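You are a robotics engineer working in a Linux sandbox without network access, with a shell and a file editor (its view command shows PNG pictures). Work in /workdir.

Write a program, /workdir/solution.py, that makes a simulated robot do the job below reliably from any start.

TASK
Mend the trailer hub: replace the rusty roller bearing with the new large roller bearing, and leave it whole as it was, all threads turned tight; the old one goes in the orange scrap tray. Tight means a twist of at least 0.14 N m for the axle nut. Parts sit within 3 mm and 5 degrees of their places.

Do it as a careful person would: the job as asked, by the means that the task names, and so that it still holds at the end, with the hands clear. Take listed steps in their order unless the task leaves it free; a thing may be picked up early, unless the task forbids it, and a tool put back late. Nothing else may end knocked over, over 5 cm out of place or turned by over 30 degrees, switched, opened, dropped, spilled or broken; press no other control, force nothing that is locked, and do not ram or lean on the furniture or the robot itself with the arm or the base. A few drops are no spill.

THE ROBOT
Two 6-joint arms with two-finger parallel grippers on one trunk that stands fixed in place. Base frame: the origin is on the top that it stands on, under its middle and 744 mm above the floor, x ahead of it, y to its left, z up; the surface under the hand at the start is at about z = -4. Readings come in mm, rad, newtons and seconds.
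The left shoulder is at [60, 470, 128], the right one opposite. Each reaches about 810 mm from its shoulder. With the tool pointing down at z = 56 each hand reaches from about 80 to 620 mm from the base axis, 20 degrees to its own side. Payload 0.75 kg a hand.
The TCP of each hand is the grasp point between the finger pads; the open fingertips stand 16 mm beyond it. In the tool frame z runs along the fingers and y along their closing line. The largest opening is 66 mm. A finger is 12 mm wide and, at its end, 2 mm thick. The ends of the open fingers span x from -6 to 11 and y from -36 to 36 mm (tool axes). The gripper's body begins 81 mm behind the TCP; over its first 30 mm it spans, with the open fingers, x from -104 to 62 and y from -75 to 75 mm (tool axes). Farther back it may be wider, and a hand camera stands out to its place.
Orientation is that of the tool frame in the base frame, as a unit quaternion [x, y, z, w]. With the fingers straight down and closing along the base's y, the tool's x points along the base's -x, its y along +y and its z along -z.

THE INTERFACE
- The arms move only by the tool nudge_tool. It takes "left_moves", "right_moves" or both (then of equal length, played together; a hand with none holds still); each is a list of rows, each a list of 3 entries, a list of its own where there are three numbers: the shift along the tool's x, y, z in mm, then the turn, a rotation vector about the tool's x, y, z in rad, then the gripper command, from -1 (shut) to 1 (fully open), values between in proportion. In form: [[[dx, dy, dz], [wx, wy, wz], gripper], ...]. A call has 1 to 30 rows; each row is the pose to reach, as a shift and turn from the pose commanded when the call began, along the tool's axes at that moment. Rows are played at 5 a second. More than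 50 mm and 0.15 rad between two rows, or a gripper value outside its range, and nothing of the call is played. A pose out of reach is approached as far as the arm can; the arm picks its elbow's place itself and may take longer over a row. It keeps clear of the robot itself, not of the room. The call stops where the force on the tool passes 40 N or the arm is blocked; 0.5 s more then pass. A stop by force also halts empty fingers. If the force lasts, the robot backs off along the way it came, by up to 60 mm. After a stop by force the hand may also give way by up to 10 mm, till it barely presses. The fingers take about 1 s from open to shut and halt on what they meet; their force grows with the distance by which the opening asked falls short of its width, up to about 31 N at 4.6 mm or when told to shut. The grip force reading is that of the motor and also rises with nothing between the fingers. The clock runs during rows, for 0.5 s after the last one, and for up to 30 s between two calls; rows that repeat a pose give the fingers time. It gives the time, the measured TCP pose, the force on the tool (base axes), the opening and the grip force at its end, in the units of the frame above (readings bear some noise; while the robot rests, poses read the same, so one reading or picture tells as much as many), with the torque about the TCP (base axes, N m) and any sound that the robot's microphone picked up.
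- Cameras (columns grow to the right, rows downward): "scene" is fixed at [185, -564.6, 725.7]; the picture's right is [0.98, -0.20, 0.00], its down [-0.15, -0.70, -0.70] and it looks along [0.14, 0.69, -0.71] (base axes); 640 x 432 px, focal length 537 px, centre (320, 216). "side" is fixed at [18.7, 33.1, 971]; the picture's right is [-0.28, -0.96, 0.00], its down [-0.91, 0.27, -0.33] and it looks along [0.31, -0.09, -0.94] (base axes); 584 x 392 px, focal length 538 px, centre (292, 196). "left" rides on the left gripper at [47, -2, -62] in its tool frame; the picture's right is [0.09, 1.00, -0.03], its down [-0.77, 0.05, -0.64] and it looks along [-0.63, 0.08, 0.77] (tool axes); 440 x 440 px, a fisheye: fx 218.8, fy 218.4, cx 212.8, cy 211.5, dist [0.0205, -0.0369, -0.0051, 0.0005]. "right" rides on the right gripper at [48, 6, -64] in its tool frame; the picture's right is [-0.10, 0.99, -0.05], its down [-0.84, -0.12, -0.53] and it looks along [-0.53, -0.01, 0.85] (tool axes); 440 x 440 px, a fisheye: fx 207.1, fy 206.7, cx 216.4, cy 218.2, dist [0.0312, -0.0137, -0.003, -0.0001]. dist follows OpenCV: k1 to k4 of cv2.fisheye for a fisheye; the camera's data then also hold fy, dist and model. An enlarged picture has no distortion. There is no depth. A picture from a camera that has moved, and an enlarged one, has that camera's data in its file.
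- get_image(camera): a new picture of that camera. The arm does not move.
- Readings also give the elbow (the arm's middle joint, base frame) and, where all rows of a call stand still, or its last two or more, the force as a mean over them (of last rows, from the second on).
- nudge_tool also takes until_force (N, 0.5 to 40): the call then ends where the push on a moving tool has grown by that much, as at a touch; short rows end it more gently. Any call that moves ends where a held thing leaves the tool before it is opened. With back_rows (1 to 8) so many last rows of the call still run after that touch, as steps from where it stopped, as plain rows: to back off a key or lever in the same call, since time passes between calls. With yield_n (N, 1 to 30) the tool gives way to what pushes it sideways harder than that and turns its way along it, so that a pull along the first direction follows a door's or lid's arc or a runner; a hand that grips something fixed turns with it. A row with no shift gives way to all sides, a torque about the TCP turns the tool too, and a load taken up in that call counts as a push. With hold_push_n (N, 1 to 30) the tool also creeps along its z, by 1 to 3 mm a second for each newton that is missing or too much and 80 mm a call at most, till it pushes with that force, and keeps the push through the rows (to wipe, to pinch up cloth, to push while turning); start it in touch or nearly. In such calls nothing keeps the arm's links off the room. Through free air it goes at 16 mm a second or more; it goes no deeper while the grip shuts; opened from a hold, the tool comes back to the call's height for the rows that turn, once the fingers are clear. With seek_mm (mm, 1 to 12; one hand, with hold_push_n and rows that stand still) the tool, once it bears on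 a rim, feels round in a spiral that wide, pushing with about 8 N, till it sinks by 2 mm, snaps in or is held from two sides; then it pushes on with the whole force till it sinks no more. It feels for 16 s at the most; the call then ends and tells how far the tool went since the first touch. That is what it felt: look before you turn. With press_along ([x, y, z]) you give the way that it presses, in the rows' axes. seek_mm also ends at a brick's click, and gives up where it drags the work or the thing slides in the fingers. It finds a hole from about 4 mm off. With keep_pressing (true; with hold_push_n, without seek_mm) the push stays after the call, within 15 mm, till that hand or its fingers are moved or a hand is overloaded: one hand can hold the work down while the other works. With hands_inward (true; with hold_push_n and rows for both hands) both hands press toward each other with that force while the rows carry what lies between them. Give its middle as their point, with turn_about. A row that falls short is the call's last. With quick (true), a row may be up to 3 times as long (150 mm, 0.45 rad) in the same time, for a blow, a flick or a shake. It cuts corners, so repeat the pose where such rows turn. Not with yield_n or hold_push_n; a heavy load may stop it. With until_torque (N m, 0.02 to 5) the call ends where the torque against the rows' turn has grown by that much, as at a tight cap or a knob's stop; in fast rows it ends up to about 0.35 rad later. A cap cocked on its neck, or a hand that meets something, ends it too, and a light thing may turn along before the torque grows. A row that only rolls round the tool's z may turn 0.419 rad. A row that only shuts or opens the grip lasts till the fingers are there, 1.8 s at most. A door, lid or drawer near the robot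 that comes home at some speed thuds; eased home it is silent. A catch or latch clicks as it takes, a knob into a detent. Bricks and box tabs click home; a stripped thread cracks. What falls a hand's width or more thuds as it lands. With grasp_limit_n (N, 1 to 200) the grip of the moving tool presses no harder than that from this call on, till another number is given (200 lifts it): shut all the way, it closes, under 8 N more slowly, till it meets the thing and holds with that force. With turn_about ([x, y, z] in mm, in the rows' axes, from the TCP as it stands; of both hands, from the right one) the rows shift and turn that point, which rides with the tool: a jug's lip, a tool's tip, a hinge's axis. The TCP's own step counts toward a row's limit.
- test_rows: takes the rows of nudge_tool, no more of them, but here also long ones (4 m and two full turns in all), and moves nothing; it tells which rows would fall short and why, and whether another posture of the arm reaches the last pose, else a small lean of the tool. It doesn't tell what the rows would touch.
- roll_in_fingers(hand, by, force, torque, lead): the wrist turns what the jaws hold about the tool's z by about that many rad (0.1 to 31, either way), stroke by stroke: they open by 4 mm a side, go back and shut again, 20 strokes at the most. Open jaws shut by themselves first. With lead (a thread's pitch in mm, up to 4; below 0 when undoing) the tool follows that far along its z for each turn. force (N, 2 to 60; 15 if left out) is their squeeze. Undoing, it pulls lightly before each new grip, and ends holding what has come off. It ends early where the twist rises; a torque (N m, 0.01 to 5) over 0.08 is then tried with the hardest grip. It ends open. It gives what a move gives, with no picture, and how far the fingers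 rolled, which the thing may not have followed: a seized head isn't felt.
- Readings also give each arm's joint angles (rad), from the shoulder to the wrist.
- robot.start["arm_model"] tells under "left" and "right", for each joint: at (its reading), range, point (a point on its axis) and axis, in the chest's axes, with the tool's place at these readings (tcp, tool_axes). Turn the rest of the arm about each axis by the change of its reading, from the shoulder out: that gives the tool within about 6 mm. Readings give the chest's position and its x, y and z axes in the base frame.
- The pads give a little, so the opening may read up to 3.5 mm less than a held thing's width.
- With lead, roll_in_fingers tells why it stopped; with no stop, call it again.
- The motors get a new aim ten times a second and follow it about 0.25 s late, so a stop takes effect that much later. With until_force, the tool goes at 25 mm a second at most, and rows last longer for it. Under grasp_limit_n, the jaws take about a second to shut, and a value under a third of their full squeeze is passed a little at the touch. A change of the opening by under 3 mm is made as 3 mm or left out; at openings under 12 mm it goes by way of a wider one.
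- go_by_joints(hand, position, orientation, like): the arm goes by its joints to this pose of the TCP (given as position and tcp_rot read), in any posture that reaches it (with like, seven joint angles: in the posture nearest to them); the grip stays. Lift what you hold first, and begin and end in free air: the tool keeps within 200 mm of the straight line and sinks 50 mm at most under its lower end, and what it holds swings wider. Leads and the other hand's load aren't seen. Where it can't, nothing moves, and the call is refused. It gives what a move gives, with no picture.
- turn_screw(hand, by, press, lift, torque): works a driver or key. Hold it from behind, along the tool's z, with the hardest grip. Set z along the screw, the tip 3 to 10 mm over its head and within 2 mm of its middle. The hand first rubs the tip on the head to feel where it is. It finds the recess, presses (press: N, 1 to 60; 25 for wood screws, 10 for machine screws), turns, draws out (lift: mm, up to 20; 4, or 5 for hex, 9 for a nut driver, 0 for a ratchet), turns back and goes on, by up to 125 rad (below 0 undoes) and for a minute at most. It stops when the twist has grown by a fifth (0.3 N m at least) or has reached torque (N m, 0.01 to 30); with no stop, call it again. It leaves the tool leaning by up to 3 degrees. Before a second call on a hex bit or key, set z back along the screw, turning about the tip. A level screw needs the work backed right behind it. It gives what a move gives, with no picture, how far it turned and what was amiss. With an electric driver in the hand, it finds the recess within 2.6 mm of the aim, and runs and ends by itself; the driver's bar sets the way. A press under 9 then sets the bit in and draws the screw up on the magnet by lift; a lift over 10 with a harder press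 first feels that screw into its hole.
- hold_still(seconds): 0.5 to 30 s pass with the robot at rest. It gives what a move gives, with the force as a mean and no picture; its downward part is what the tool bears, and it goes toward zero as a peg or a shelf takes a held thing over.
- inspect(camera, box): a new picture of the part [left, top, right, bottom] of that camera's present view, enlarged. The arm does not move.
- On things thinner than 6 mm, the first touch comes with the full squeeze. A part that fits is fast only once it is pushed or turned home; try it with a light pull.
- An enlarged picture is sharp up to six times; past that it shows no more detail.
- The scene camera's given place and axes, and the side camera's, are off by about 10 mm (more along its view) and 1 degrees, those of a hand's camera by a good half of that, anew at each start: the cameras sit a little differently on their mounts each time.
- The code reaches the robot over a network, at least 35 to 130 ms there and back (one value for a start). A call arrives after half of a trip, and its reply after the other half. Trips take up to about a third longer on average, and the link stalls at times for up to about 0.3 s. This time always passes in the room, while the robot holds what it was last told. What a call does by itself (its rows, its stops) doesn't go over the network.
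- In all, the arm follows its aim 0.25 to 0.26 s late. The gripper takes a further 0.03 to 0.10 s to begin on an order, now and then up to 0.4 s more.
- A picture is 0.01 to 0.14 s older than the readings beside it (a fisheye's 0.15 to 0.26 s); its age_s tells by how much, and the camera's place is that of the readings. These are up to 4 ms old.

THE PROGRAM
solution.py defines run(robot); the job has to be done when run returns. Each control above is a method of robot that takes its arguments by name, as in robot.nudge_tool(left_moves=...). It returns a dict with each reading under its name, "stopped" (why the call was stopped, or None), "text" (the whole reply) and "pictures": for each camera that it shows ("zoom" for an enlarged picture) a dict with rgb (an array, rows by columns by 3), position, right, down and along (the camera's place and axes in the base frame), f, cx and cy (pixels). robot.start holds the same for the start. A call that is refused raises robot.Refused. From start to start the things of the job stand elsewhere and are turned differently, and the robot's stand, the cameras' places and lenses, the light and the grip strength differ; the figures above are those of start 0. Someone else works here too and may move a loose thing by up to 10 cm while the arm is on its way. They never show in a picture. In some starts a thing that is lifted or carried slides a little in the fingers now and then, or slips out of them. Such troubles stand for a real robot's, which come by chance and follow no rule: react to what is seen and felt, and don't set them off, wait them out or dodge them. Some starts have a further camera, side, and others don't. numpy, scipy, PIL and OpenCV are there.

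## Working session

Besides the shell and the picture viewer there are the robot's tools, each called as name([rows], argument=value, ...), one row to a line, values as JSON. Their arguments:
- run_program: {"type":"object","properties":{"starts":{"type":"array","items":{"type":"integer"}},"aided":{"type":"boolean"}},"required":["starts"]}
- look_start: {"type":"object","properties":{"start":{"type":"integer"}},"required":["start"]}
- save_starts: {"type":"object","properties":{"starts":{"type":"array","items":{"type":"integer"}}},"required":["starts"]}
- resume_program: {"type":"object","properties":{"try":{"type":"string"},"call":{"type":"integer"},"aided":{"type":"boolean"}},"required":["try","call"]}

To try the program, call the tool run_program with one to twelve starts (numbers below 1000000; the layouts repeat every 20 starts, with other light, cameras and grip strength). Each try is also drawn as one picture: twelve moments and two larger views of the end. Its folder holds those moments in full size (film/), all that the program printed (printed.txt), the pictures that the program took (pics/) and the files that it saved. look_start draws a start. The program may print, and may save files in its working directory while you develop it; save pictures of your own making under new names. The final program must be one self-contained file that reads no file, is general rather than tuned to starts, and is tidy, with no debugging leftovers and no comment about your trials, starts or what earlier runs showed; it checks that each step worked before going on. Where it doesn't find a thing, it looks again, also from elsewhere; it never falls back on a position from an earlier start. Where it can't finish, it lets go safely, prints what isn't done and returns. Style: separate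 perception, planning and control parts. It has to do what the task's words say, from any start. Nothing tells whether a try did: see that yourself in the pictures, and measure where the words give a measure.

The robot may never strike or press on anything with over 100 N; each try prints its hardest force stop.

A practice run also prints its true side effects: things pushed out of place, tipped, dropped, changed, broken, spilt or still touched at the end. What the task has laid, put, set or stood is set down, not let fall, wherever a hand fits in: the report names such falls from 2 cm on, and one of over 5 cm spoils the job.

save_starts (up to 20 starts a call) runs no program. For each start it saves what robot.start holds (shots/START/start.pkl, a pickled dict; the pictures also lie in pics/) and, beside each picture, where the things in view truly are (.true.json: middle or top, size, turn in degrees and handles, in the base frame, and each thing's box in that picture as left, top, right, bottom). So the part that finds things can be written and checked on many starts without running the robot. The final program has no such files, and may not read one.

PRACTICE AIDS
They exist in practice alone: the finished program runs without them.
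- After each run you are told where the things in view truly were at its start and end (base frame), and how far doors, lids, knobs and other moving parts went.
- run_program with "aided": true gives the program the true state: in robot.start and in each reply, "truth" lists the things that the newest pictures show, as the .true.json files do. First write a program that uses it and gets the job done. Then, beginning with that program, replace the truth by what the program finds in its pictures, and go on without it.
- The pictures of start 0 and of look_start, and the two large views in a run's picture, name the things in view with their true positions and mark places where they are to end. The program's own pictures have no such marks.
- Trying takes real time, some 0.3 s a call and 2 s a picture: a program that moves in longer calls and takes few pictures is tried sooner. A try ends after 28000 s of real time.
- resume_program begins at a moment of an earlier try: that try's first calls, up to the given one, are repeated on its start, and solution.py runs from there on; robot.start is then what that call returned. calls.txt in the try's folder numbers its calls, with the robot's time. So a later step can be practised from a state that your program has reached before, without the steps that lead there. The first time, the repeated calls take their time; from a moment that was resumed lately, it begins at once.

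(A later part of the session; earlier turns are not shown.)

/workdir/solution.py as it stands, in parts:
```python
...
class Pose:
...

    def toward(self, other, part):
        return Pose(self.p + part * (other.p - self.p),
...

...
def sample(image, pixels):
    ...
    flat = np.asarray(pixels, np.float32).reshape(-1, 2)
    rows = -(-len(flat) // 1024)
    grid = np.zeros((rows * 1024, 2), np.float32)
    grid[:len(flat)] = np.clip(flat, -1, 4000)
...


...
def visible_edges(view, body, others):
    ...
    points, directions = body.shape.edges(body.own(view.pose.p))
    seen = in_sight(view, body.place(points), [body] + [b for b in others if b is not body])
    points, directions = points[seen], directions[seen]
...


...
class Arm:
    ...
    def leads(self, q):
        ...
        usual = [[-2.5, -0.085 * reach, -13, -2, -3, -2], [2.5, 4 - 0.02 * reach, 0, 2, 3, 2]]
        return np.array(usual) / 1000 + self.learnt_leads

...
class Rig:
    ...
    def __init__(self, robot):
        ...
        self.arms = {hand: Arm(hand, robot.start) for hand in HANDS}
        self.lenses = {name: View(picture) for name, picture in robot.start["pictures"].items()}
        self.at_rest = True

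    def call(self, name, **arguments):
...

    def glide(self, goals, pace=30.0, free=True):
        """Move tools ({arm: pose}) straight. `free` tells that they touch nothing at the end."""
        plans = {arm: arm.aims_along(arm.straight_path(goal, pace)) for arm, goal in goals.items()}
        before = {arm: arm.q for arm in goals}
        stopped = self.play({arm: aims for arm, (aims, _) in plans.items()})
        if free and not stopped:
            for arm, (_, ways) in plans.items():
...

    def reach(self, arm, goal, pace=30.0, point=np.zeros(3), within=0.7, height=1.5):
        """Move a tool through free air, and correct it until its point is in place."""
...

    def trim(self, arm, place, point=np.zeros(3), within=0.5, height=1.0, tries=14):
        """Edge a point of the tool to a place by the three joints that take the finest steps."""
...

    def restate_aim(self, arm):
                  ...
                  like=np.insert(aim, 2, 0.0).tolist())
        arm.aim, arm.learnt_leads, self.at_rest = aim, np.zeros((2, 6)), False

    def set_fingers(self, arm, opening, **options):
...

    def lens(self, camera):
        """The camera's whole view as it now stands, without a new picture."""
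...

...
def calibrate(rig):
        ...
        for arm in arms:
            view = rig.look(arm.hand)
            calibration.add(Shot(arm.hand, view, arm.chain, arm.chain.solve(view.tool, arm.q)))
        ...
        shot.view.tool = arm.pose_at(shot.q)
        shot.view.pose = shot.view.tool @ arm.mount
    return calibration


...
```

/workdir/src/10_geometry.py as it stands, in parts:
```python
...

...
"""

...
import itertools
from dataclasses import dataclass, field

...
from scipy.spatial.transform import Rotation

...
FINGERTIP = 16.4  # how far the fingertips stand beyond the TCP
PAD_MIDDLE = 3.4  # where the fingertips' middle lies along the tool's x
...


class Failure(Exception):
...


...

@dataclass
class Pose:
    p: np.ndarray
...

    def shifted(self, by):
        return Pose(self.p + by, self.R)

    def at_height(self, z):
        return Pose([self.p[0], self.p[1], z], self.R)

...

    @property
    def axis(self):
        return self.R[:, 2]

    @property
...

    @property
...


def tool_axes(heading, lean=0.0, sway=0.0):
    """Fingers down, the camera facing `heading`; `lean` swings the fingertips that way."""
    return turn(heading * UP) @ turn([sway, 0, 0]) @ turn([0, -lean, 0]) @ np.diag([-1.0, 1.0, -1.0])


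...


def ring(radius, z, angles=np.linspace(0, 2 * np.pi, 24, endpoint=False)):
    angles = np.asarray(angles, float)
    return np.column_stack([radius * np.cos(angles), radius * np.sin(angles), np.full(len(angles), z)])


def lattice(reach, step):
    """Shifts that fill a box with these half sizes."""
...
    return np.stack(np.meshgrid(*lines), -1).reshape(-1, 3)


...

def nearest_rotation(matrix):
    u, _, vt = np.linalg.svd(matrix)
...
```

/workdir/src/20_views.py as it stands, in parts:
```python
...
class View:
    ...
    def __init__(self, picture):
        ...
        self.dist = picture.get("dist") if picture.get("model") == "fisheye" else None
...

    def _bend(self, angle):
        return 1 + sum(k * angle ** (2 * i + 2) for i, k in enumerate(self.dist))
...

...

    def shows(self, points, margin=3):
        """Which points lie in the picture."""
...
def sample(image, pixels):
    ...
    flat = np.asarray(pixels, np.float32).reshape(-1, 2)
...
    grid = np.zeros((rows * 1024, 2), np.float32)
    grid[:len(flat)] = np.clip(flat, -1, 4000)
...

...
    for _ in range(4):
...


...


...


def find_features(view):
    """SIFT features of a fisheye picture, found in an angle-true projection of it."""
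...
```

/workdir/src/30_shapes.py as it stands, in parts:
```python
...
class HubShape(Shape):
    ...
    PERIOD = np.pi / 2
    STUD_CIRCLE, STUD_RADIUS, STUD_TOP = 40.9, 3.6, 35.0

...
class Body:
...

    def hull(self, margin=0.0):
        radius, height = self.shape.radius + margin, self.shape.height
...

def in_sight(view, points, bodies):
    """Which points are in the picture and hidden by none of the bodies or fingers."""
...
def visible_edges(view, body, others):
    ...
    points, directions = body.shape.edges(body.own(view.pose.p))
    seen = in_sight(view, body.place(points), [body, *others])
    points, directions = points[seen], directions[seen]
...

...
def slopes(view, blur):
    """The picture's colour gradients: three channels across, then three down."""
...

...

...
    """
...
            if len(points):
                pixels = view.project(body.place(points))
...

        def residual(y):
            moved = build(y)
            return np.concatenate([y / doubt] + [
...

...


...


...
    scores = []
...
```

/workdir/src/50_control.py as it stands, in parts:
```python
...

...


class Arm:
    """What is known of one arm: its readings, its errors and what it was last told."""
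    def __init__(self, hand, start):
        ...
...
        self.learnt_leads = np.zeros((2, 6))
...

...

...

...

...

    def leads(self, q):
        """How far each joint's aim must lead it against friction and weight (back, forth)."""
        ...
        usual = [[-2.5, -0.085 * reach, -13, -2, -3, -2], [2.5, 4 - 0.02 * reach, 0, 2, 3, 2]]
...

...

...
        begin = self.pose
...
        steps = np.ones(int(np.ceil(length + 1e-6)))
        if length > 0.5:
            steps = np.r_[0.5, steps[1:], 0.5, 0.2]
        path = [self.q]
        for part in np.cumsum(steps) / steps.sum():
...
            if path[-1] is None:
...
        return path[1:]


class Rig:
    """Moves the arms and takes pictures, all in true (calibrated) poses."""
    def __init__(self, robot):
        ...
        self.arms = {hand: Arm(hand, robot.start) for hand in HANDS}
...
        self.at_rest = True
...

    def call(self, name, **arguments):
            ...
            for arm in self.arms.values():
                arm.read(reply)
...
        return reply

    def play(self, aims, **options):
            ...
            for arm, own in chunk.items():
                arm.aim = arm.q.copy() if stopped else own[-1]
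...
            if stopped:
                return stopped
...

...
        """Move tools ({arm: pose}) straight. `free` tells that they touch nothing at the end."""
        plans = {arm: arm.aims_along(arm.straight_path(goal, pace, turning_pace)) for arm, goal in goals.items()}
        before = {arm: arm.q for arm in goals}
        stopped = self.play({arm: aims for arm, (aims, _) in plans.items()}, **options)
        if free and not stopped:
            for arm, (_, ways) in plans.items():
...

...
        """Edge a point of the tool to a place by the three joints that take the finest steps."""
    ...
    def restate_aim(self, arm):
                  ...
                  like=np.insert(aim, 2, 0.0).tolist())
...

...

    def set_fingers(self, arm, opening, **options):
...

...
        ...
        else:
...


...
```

```bash
cd /workdir && python3 - <<'E'
s=open('src/10_geometry.py').read()
s=s.replace('''import itertools
from dataclasses''','''"""Replace the rusty bearing of a trailer hub with two arms and their hand cameras.

The arms first calibrate themselves on the room. Then the dust cap, the axle nut and the
hub (with the small bearing and the washer riding on it) come off and are set aside, the
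rusty bearing goes to the scrap tray, and everything goes back on over the new bearing.
Lengths are in mm, angles in rad, forces in N and torques in N m.
"""

import functools
import itertools
from dataclasses''')
s=s.replace('''PAD_MIDDLE = 3.4  # where the fingertips' middle lies along the tool's x
''','''PAD_MIDDLE = 3.4  # where the fingertips' middle lies along the tool's x
PAD = np.array([PAD_MIDDLE, 0.0, FINGERTIP])
''')
s=s.replace('''class Failure(Exception):
    """A step that cannot be brought to its end."""
''','''class Failure(Exception):
    """Something did not go as it should."""
''')
a=s.index('    def toward(self');b=s.index('def nearest_rotation')
s=s[:a]+'''    def turned(self, rotation_vector, about):
        R = turn(rotation_vector)
        return Pose(about + R @ (self.p - about), R @ self.R)

    @property
    def axis(self):
        return self.R[:, 2]

    @property
    def heading(self):
        """Its turn about the vertical, taken from the y axis (a tool's closing line)."""
        return np.arctan2(-self.R[0, 1], self.R[1, 1])

    @property
    def tilt(self):
        return angle_between(self.axis, UP)


def tool_axes(heading, lean=0.0, sway=0.0):
    """Fingers down, the camera facing `heading`; `lean` swings the fingertips that way."""
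    return turn(heading * UP) @ turn([sway, 0, 0]) @ turn([0, -lean, 0]) @ np.diag([-1.0, 1.0, -1.0])


def tool_at(point, heading, lean=0.0):
    """The tool's pose with the middle of its fingertips at the point."""
    R = tool_axes(heading, lean)
    return Pose(point - R @ PAD, R)


def ring(radius, z, angles=np.linspace(0, 2 * np.pi, 24, endpoint=False)):
    angles = np.asarray(angles, float)
    return np.column_stack([radius * np.cos(angles), radius * np.sin(angles), np.full(len(angles), z)])


def lattice(reach, step):
    """Shifts that fill a box with these half sizes."""
    lines = [np.arange(-np.ceil(r / step), np.ceil(r / step) + 1) * step for r in reach]
    return np.stack(np.meshgrid(*lines), -1).reshape(-1, 3)


def level_distance(a, b):
    return np.linalg.norm(np.asarray(a)[..., :2] - np.asarray(b)[..., :2], axis=-1)


'''+s[b:]
open('src/10_geometry.py','w').write(s)

s=open('src/20_views.py').read()
s=s.replace('''        self.tool = None     # for a hand's camera: the pose of that hand ...
        self.opening = None  # ... and the opening of its fingers
''','''        self.gains = np.ones(3)  # what makes grey things look grey
        self.tool = None         # for a hand's camera: the pose of that hand ...
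        self.opening = None      # ... and the opening of its fingers
''')
s=s.replace('''    def shows(self, points''','''    def pixels_per_mm(self, point):
        return self.focal[0] / np.linalg.norm(point - self.pose.p)

    def shows(self, points''')
s=s.replace('''def find_features(view):''','''def white_balance(views):
    """The colour gains under which the nearly grey pixels of these pictures are grey."""
    pixels = np.vstack([view.rgb[::4, ::4].reshape(-1, 3) for view in views]).astype(float)
    tints = np.log(pixels[(pixels.min(1) > 70) & (pixels.max(1) < 245)])
    tints -= tints.mean(1, keepdims=True)
    cast = np.zeros(3)
    for _ in range(4):
        cast = np.vstack([cast, tints[np.linalg.norm(tints - cast, axis=1) < 0.1]]).mean(0)
    return np.exp(-cast)


# Hue and its tolerance in degrees, and the saturation from which on the hue counts.
PAINTS = {"red": (-4, 16, 0.25), "orange": (25, 12, 0.35), "brass": (54, 18, 0.18),
          "rust": (20, 16, 0.2), "mat": (162, 45, 0.1)}


@functools.lru_cache(maxsize=8)
def paint_map(view, paint):
    """For each pixel, how well it has the paint (0 to 1)."""
    colours = cv2.GaussianBlur((view.rgb * view.gains / 255).astype(np.float32), (0, 0), 1.0)
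    hue, saturation, value = cv2.split(cv2.cvtColor(colours, cv2.COLOR_RGB2HSV))
    wanted, tolerance, least = PAINTS[paint]
    return (np.exp(-(wrapped(hue - wanted, 360) / tolerance) ** 4)
            * np.clip((saturation - least) / 0.08, 0, 1) * np.clip(value / 0.06 - 1, 0, 1))


def find_features(view):''')
open('src/20_views.py','w').write(s)

s=open('src/30_shapes.py').read()
a=s.index('def ring(radius');b=s.index('@dataclass\nclass Body')
s=s[:a]+s[b:]
s=s.replace('40.5, 3.7, 35.0','40.9, 3.6, 35.0')
a=s.index('    def hull(self');b=s.index('def in_sight')
s=s[:a]+'''    def shifted(self, by):
        return self.at(self.pose.shifted(by))

    def turned(self, rotation_vector, about=None):
        return self.at(self.pose.turned(rotation_vector, self.middle if about is None else about))

    @property
    def middle(self):
        return self.place(UP * self.shape.height / 2)

    @property
    def radius(self):
        return self.shape.radius * self.scale

    @property
    def skin(self):
        return self.place(self.shape.skin)

    def hull(self, margin=0.0):
        radius, height = self.shape.radius + margin, self.shape.height
        return self.place(np.vstack([ring(radius, -margin / 2), ring(radius, height + margin / 2)]))

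    def heights(self):
        """The z of its lowest and of its highest point."""
        r, z = self.shape.corners.T * self.scale
        along, across = self.pose.p[2] + z * self.pose.axis[2], r * np.sin(self.pose.tilt)
        return (along - across).min(), (along + across).max()


'''+s[b:]
s=s.replace("[body] + [b for b in others if b is not body])","[body, *others])")
s=s.replace('def slopes(view, blur):','@functools.lru_cache(maxsize=16)\ndef slopes(view, blur):')
a=s.index('@dataclass\nclass Fit')
s=s[:a]+'''def fit_bodies(views, build, doubt, others=()):
    """Find the x for which the edges of the bodies build(x) lie on those of the pictures.

    `doubt` tells how far each entry of x may lie from zero. Gives the bodies, and the
    share of their edge points that the pictures bear out.
    """
    x, doubt = np.zeros(len(doubt)), np.array(doubt, float)
    for reach in (2.5, 1.8, 1.2, 0.8, 0.5, 0.5):
        bodies, found, support = build(x), [], []
        for view, (k, body) in itertools.product(views, enumerate(bodies)):
            points, normals = visible_edges(view, body, [*bodies[:k], *bodies[k + 1:], *others])
            if len(points):
                pixels = view.project(body.place(points))
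                span = max(2.0, reach * view.pixels_per_mm(body.middle))
                offsets, sureness = nearest_edges(slopes(view, 1.2), pixels, normals, span)
                weights = np.sqrt(sureness / (1 + (2 * offsets / span) ** 2)) / (1.5 * span)
                found.append((view, k, points, normals, pixels + offsets[:, None] * normals, weights))
                support += list(sureness)

        def residual(y):
            moved = build(y)
            return np.concatenate([y / doubt] + [
                weights * np.sum((view.project(moved[k].place(points)) - goal) * normals, 1)
                for view, k, points, normals, goal, weights in found])

        x = gauss_newton(residual, x, 2)[0]
    return build(x), sum(support) / max(len(support), 40)


def fit_pose(views, body, doubt, others=(), axes=np.eye(3)):
    """Fit a body's pose. `doubt` gives mm along and degrees about the axes."""
    bodies, support = fit_bodies(
        views, lambda x: [body.turned(axes @ np.radians(x[3:])).shifted(axes @ x[:3])], doubt, others)
    return bodies[0], support


def edge_scores(view, body, shifts, blur, others):
    """For trial shifts of the body: how well its edges show (0 to 1)."""
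    points, normals = visible_edges(view, body, others)
    gradients = slopes(view, max(1, round(blur * view.pixels_per_mm(body.middle))))
    scores = []
    for some in np.array_split(shifts, len(shifts) // 1500 + 1):
        clean = edge_strength(gradients, view.project(body.place(points) + some[:, None]), normals)[1]
        scores.append((clean / (clean + 15)).sum(1) / max(len(points), 40))
    return np.concatenate(scores)


def paint_scores(view, body, shifts, others):
    """For trial shifts of the body: how much of its paint shows on it, and how much around it."""
    if body.shape.paint is None:
        return np.ones(len(shifts)), np.ones(len(shifts))
    painted = body.skin[body.shape.painted]
    painted = painted[in_sight(view, painted, [body, *others])]
    outward = ring(1, 0) @ turn_onto(UP, unit(view.pose.p - body.middle)).T
    around = body.middle + outward * (((body.skin - body.middle) @ outward.T).max(0) + 4)[:, None]
    paint = paint_map(view, body.shape.paint)
    return [sample(paint, view.project(points + shifts[:, None])).sum(1) / max(len(points), 8)
            for points in (painted, around)]


def best_trials(views, bodies, shifts, blur, others, count=1):
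    """Try each of the bodies at each of the shifts; gives the best ones that lie apart."""
    scores = np.zeros((len(bodies), len(shifts)))
    for view, (k, body) in itertools.product(views, enumerate(bodies)):
        on, around = paint_scores(view, body, shifts, others)
        scores[k] += edge_scores(view, body, shifts, blur, others) + 0.4 * (on - around)
    best = []
    while len(best) < count and np.isfinite(scores.max()):
        k, j = np.unravel_index(scores.argmax(), scores.shape)
        best.append(bodies[k].shifted(shifts[j]))
        scores[:, np.linalg.norm(shifts - shifts[j], axis=1) < 6 * blur] = -np.inf
    return best


@dataclass
class Sighting:
    body: Body
    support: float  # the share of its edges that show
    paint: float    # the share of its painted faces that have the paint

    @property
    def sure(self):
        return self.support > 0.42 and self.paint > 0.25

    @property
    def worth(self):
        return self.support + min(self.paint, 0.4)


def locate(views, bodies, shifts, step, doubt, others=(), axes=np.eye(3)):
    """Search for a part among trial poses and shifts that lie `step` apart, then fit it."""
    sightings = []
    for body in best_trials(views, bodies, shifts, step / 2, others, 3):
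        period = body.shape.PERIOD
        spins = [body.turned(body.pose.axis * angle) for angle in np.arange(-period / 2, period / 2 + 0.01, 0.08)]
        body = best_trials(views, spins, lattice([1, 1, 0], 1) * step / 3, 0.7, others)[0]
        body, support = fit_pose(views, body, doubt, others, axes)
        paint = np.mean([paint_scores(view, body, np.zeros((1, 3)), others)[0] for view in views])
        sightings.append(Sighting(body, support, paint))
    return max(sightings, key=lambda sighting: sighting.worth)


'''
open('src/30_shapes.py','w').write(s)
s=open('src/20_views.py').read()
s=s.replace("    rows = -(-len(flat) // 1024)\n","    rows = len(flat) // 1024 + 1\n")
open('src/20_views.py','w').write(s)
E
cat > src/35_parts.py <<'E'
# =============================================================================
# Perception: the parts of the hub, and what lies where on the bench
# =============================================================================


@dataclass(eq=False)
class Part:
    """A part at its usual size; the size of this start is measured."""
    name: str
    shape: Shape
    seat: float    # the height of its foot over the table when it is in its place
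    grip: float    # the height over its foot to which the fingertips go down
    width: float   # what the fingers read when they hold it
    weight: float


def large_bearing_shape(paint):
    return Shape(paint, [(9.8, 0, "o"), (16.5, 0, "*"), (21.7, 0, "o*"), (21.7, 1.7, "o"), (19.8, 14.3, "*"),
                         (19.8, 16, "o*"), (15.4, 16, "o"), (9.8, 16, "o")])


CAP = Part("dust cap", Shape("red", [(0, 0, ""), (22.5, 0, "o*"), (24.6, 0, "o|*"), (24.6, 28.5, "o*"),
                                     (21.3, 33, "o*"), (0, 33, "")]), 98.5, 11.0, 47.3, 0.3)
NUT = Part("axle nut", NutShape("brass", [(8, 0, "o*"), (12.95, 0, "*"), (12.95, 11.4, "*"), (8, 11.4, "o")]),
           112.0, 2.5, 22.0, 0.2)
WASHER = Part("washer", Shape(None, [(8.4, 0, "o"), (19.3, 0.3, "o"), (19.3, 4.5, "o"), (8.4, 4.8, "o")]),
              107.2, 1.2, 37.5, 0.3)
SMALL = Part("small bearing", Shape("brass", [(9.8, 0, "o"), (12.5, 0, "*"), (16, 0, "o"), (17.8, 15.5, "*"),
                                              (17.8, 17.3, "o*"), (14, 17.3, "o"), (9.8, 17.3, "o")]),
             89.9, 9.5, 34.5, 0.5)
HUB = Part("hub", HubShape(None, [(21, 0, "o"), (25.5, 0, "o"), (25.5, 7.5, ""), (52.4, 7.5, "o"),
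                                  (52.4, 15.5, "o"), (25.5, 15.5, ""), (25.5, 53.8, "o"), (19.5, 53.8, "")]),
           42.5, 28.0, 50.5, 5.0)
RUSTY = Part("rusty bearing", large_bearing_shape("rust"), 38.6, 7.0, 41.7, 0.8)
NEW = Part("new bearing", large_bearing_shape("brass"), 38.6, 7.0, 41.7, 0.8)

SPINDLE = Shape(None, [(0, 0, ""), (75, 0, ""), (75, 10, ""), (26, 12, ""), (26, 20, ""), (15, 25, ""),
                       (15, 38.6, ""), (9.3, 38.6, ""), (9.3, 102.7, ""), (7.4, 106, ""), (7.4, 120.8, ""),
                       (4.8, 122.7, ""), (4.8, 128.3, ""), (0, 128.3, "")])
PITCH = 1.93         # of the axle's thread
THREAD_LENGTH = 11.0  # how far the nut runs on it
TRAY_FLOOR, TRAY_RIM = 4.0, 28.0

CELL = 2.5
CELLS = np.stack(np.meshgrid(np.arange(60, 560, CELL), np.arange(-480, 480, CELL), [0.0], indexing="ij"), -1)[:, :, 0]


def seen_cells(view, z):
    """Which cells of the level at height z the view shows well, and their pixels."""
    points = CELLS + z * UP
    steep = unit(points - view.pose.p)[..., 2] < -0.35
    return view.shows(points, 6) & steep & ~behind_fingers(view, points, 6.0), view.project(points)


def paint_on_level(views, paint, z, size):
    """For each cell of a level: the share of the views that show the paint around it."""
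    votes, count = np.zeros((2,) + CELLS.shape[:2])
    for view in views:
        seen, pixels = seen_cells(view, z)
        votes += seen * sample(paint_map(view, paint), pixels)
        count += seen
    return cv2.blur(votes / (count + 2), (int(size / CELL) | 1,) * 2)


def peaks(values, z, count):
    """The places of the highest values that lie apart."""
    values = values.copy()
    for _ in range(count):
        place = CELLS.reshape(-1, 3)[values.argmax()] + z * UP
        values[level_distance(CELLS, place) < 60] = -np.inf
        yield place


def busy_cells(view, table):
    """Which cells of the table the view shows, and which of them have edges in them."""
    seen, pixels = seen_cells(view, table)
    contrast = np.linalg.norm(np.dstack(slopes(view, 1.2)), axis=-1)
    return seen, seen & (sample(contrast, pixels) > 22)


def assembled_hub(foot, scale, heading, cap_rise=0.0, hub_shift=(0.0, 0.0)):
    return [Body(SPINDLE, Pose(foot), scale),
            Body(CAP.shape, Pose(foot + UP * (CAP.seat * scale + cap_rise)), scale),
            Body(HUB.shape, Pose(foot + np.r_[hub_shift, HUB.seat * scale], turn(heading * UP)), scale)]


def measure_hub(views, spindle, reach):
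    """Fit the assembled hub near an estimate. Gives the spindle, the cap and the hub, or None."""
    _, cap, _ = assembled_hub(spindle.pose.p, spindle.scale, 0.0)
    found = locate(views, [cap], lattice([reach] * 3, 2.5), 2.5, [3, 3, 3, 0.01, 0.01, 0.01])
    if found.paint < 0.5:
        return None
    top = found.body.place(UP * CAP.shape.height)
    trials = [assembled_hub(top - UP * (CAP.seat + CAP.shape.height) * scale, scale, heading)[2]
              for scale in np.arange(0.92, 1.09, 0.02) for heading in np.arange(0, HUB.shape.PERIOD, 0.1)]
    hub = best_trials(views, trials, np.zeros((1, 3)), 1.2, [found.body])[0]
    foot, heading = hub.pose.p - UP * HUB.seat * hub.scale, hub.pose.heading
    bodies, support = fit_bodies(
        views, lambda x: assembled_hub(foot + x[:3], hub.scale + x[3] / 100, heading + x[4] / 50, x[5], x[6:]),
        [3, 3, 5, 3, 5, 0.4, 0.7, 0.7])
    DEV['fits'].append((views, bodies, support)); print('hub', bodies[0].pose.p, round(bodies[0].scale, 3), round(support, 2))  #DBG
    return bodies if support > 0.35 else None


@dataclass
class Tray:
    pose: Pose  # the middle of its floor; y runs along its longer side
    size: np.ndarray

    @property
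    def skin(self):
        round_about = ring(1, 0, np.linspace(0, 2 * np.pi, 96))
        wall = round_about / np.abs(round_about).max(1, keepdims=True) * np.r_[self.size / 2 - 1.5, 0]
        return self.pose.apply(np.vstack([wall + UP * z for z in (5, 15, TRAY_RIM - TRAY_FLOOR)]))


def find_tray(view, table):
    """The orange tray, if the view shows the whole of it."""
    seen, pixels = seen_cells(view, table + TRAY_RIM)
    orange = (seen & (sample(paint_map(view, "orange"), pixels) > 0.4)).astype(np.uint8)
    orange = cv2.morphologyEx(orange, cv2.MORPH_CLOSE, np.ones((5, 5), np.uint8))
    for outline in cv2.findContours(orange, cv2.RETR_EXTERNAL, cv2.CHAIN_APPROX_NONE)[0]:
        points = CELLS[outline[:, 0, 1], outline[:, 0, 0], :2].astype(np.float32)
        middle, size, degrees = cv2.minAreaRect(points)
        heading = np.radians(degrees + 90 * (size[0] > size[1]))
        size = np.sort(size)
        if 80 < size[0] < 120 and 100 < size[1] < 145 and cv2.contourArea(points) > 0.7 * size.prod():
            return Tray(Pose([*middle, table + TRAY_FLOOR], turn(heading * UP)), size)
    return None


class Bench:
    """What is known of the things on the bench."""

    def __init__(self, spindle, cap, hub, survey, room_points):
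        self.spindle, self.scale, self.table = spindle, spindle.scale, spindle.pose.p[2]
        self.hub_heading = hub.pose.heading
        self.bodies = {part: self.seated(part) for part in (RUSTY, NUT)}
        self.riders = [SMALL, WASHER]  # what lies in and on the hub
        self.lost = set()              # parts that are not known to be where they were last seen
        self.put(CAP, cap)
        self.put(HUB, hub)
        self.busy = self._busy_in_most(survey)
        self.clutter = self._other_things(room_points)
        place = next(peaks(paint_on_level(survey, "orange", self.table + 15, 80), self.table + TRAY_FLOOR, 1))
        self.tray = Tray(Pose(place), np.array([140.0, 140.0]))
        brass = paint_on_level(survey, "brass", self.table + 14, 40) * paint_on_level(survey, "mat", self.table, 90)
        self.put(NEW, self.seated(NEW).at(Pose(next(peaks(brass, self.table, 1)))))
        self.lost.add(NEW)
        for place, radius in ((spindle.pose.p, 85), (self.tray.pose.p, 85), (self.bodies[NEW].pose.p, 35)):
            self.clutter = self.clutter[level_distance(self.clutter, place) > radius]

    def _busy_in_most(self, views):
        seen, busy = np.sum([busy_cells(view, self.table) for view in views], axis=0)
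        return (busy > 0.4 * seen) | (seen < 2)

    def _other_things(self, points):
        points = points[(points[:, 2] > self.table + 10) & (points[:, 2] < 280)
                        & (level_distance(points, self.spindle.pose.p) < 550)]
        points = np.unique(np.round(points / 4), axis=0) * 4
        return points[KDTree(points).query_ball_point(points, 25, return_length=True) > 4]

    @property
    def spindle_top(self):
        return self.spindle.heights()[1]

    def seated(self, part, rise=0.0):
        """The part in its place on the spindle, or so far above it."""
        foot = self.spindle.place(UP * part.seat) + rise * UP
        return Body(part.shape, Pose(foot, turn(self.hub_heading * UP)), self.scale)

    def rise(self, part):
        return self.bodies[part].middle[2] - self.seated(part).middle[2]

    def on_spindle(self, part):
        return level_distance(self.bodies[part].middle, self.spindle.pose.p) < 15

    def in_tray(self, part):
        place = self.tray.pose.inverse().apply(self.bodies[part].middle)
        return bool(np.all(np.abs(place) < np.r_[self.tray.size / 2 - 10, TRAY_RIM]))

    def put(self, part, body):
        self.bodies[part] = body
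        self.lost.discard(part)
        for rider in self.load(part)[1:]:
            self.bodies[rider] = Body(rider.shape, Pose(body.place(UP * (rider.seat - HUB.seat)), body.pose.R), self.scale)

    def load(self, part):
        """The part and what rides on it."""
        return [part, *self.riders] if part is HUB else [part]

    def others(self, part):
        """The bodies that may hide some of the part."""
        near = [body for other, body in self.bodies.items() if other is not part and other not in self.lost]
        return [body for body in [self.spindle, *near] if level_distance(body.middle, self.bodies[part].middle) < 120]

    def obstacles(self, part):
        """Points on everything but the part and what rides on it."""
        skins = [body.skin for other, body in self.bodies.items() if other not in self.load(part)]
        return np.vstack([self.spindle.skin, self.tray.skin, self.clutter, *skins])

    def note_free_room(self, view, place, radius):
        seen, busy = busy_cells(view, self.table)
        seen &= level_distance(CELLS, place) < radius
        self.busy[seen] = busy[seen]


E
sed -i 's/^from scipy.spatial.transform import Rotation/from scipy.spatial import KDTree\nfrom scipy.spatial.transform import Rotation/' src/10_geometry.py
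python3 - <<'E'
s=open('/workdir/src/50_control.py').read()
a=s.index('def tool_axes');b=s.index('class Arm:')
s=s[:a]+'STIFFNESS = np.array([43, 350, 250, 78, 37, 10.4])  # of the joints, in N m per rad\n\n\n'+s[b:]
s=s.replace('''        self.learnt_leads = np.zeros((2, 6))
        self.read(start)''','''        self.gains = np.ones(3)
        self.learnt_leads = np.zeros((2, 6))
        self.load = 0.0
        self.aim_known = False
        self.read(start)''')
s=s.replace('''    def leads(self, q):''','''    def yaw(self, pose):
        """How far a tool pose is turned from facing away from the shoulder."""
        return wrapped(pose.heading - self.bearing_to(pose.p))

    def reaches(self, pose, elbow=0.42):
        """Whether the arm can take this pose without being stretched out."""
        side = SIDE[self.hand]
        usual = np.array([-side * self.bearing_to(pose.p), 0.4, 1.3, 0.0, 1.4, side * self.yaw(pose)])
        return abs(self.yaw(pose)) < 2.75 and self.joints_for(pose, usual, elbow) is not None

    def within_reach(self, pose):
        """The pose, with the wrist drawn toward the shoulder as far as is needed to reach it."""
        across = np.cross(unit((pose.p - self.chain.shoulder) * [1, 1, 0]), UP)
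        for lean in np.arange(0, 0.9, 0.03):
            leaning = pose.turned(across * lean, pose.apply(PAD))
            if self.reaches(leaning, 0.36):
                return leaning
        raise Failure(f"the {self.hand} hand cannot reach {np.round(pose.p)}")

    def lift_per_newton(self, q):
        """The change of the joints' aims that makes the tool bear upward with one newton."""
        return self.chain.forward(q + self.offsets)[1][2] / 1000 / STIFFNESS

    def leads(self, q):''')
s=s.replace("return np.array(usual) / 1000 + self.learnt_leads","return np.array(usual) / 1000 + self.load * self.lift_per_newton(q) + self.learnt_leads")
a=s.index('    def straight_path');b=s.index('class Rig:')
s=s[:a]+'''    def straight_path(self, goal, pace, turning_pace):
        """Joint angles that take the fingertips straight to the goal, easing in and out."""
        begin = self.pose
        shift = goal.apply(PAD) - begin.apply(PAD)
        spin = self.yaw(goal) - self.yaw(begin) + self.bearing_to(goal.p) - self.bearing_to(begin.p)
        tip = turn_of(turn(-spin * UP) @ goal.R @ begin.R.T)
        length = max(np.linalg.norm(shift) / pace, np.hypot(spin, 1.4 * np.linalg.norm(tip)) / turning_pace)
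        steps = np.ones(int(np.ceil(length + 1e-6)))
        if length > 0.5:
            steps = np.r_[0.5, steps[1:], 0.5, 0.2]
        path = [self.q]
        for part in np.cumsum(steps) / steps.sum():
            R = turn(part * spin * UP) @ turn(part * tip) @ begin.R
            pose = Pose(begin.apply(PAD) + part * shift - R @ PAD, R)
            q = self.joints_for(pose, path[-1], min(0.2, self.q[2] - 0.02))
            path.append(self.joints_for(self.within_reach(pose), path[-1]) if q is None else q)
            if path[-1] is None:
                raise Failure(f"the {self.hand} hand finds no way to {np.round(goal.p)}")
        return path[1:]


'''+s[b:]
s=s.replace('''        self.lenses = {name: View(picture) for name, picture in robot.start["pictures"].items()}
        self.at_rest = True
''','''        self.lenses = {hand: View(robot.start["pictures"][hand]) for hand in HANDS}
        self.at_rest = True
        self.sounds = []
''')
s=s.replace('''                arm.read(reply)
        return reply''','''                arm.read(reply)
        if reply.get("heard"):
            self.sounds.append(str(reply["heard"]))
        return reply''')
s=s.replace('''                arm.aim = arm.q.copy() if stopped else own[-1]
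''','''                arm.aim = arm.q.copy() if stopped else own[-1]
                arm.aim_known &= not stopped
''')
s=s.replace("def glide(self, goals, pace=30.0, free=True):","def glide(self, goals, pace=30.0, free=True, turning_pace=0.135, **options):")
s=s.replace("arm.straight_path(goal, pace))","arm.straight_path(goal, pace, turning_pace))")
s=s.replace("in plans.items()})\n        if free","in plans.items()}, **options)\n        if free")
a=s.index('    def reach(self');b=s.index('    def trim(self')
s=s[:a]+s[b:]
s=s.replace("def trim(self, arm, place, point=np.zeros(3), within=0.5, height=1.0, tries=14):","def trim(self, arm, place, point=PAD, within=0.6, height=1.0, tries=10):")
s=s.replace('''        arm.aim, arm.learnt_leads, self.at_rest = aim, np.zeros((2, 6)), False
''','''        arm.aim, arm.aim_known, self.at_rest = aim, True, False

    def bear(self, arm, force):
        """Pull the tool up (or, below zero, press it down) with about this force where it stands."""
        aim = arm.q + arm.leads(arm.q).mean(0) + force * arm.lift_per_newton(arm.q)
        return self.play({arm: list(np.linspace(arm.aim, aim, 3)[1:])})
''')
a=s.index('    def lens(self');b=s.index('# Poses of the right hand')
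s=s[:a]+'''    def look(self, arm, around=None):
        """A hand camera's picture with its true pose; an enlarged one if points to show are given."""
        if not self.at_rest:
            self.call("hold_still", seconds=0.6)
            self.at_rest = True
        if around is None:
            view = View(self.call("get_image", camera=arm.hand)["pictures"][arm.hand])
        else:
            whole = self.lenses[arm.hand]
            whole.pose = arm.pose @ arm.mount
            pixels = whole.project(around)
            low = np.clip(np.floor(pixels.min(0)), 0, whole.size - 24)
            high = np.clip(np.ceil(pixels.max(0)), low + 24, whole.size)
            box = [int(v) for v in np.r_[low, high]]
            view = View(self.call("inspect", camera=arm.hand, box=box)["pictures"]["zoom"])
        correction = arm.pose @ arm.chain.forward(arm.q)[0].inverse()
        view.tool = correction @ view.pose @ arm.given_mount.inverse()
        view.pose, view.opening, view.gains = view.tool @ arm.mount, arm.opening, arm.gains
        return view


'''+s[b:]
s=s.replace("view = rig.look(arm.hand)","view = rig.look(arm)")
s=s.replace('''        arm.offsets, arm.mount, arm.shift = calibration.result(arm.hand)
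''','''        arm.offsets, arm.mount, arm.shift = calibration.result(arm.hand)
        arm.gains = white_balance([shot.view for shot in calibration.shots if shot.hand == arm.hand])
''')
s=s.replace("        shot.view.pose = shot.view.tool @ arm.mount\n","        shot.view.pose, shot.view.gains = shot.view.tool @ arm.mount, arm.gains\n")
open('/workdir/src/50_control.py','w').write(s)
E
python3 -c "
exec(open('tools/env.py').read())
print(len(SPINDLE.skin),len(HUB.shape.skin))"
```

```text
2064 1008
```

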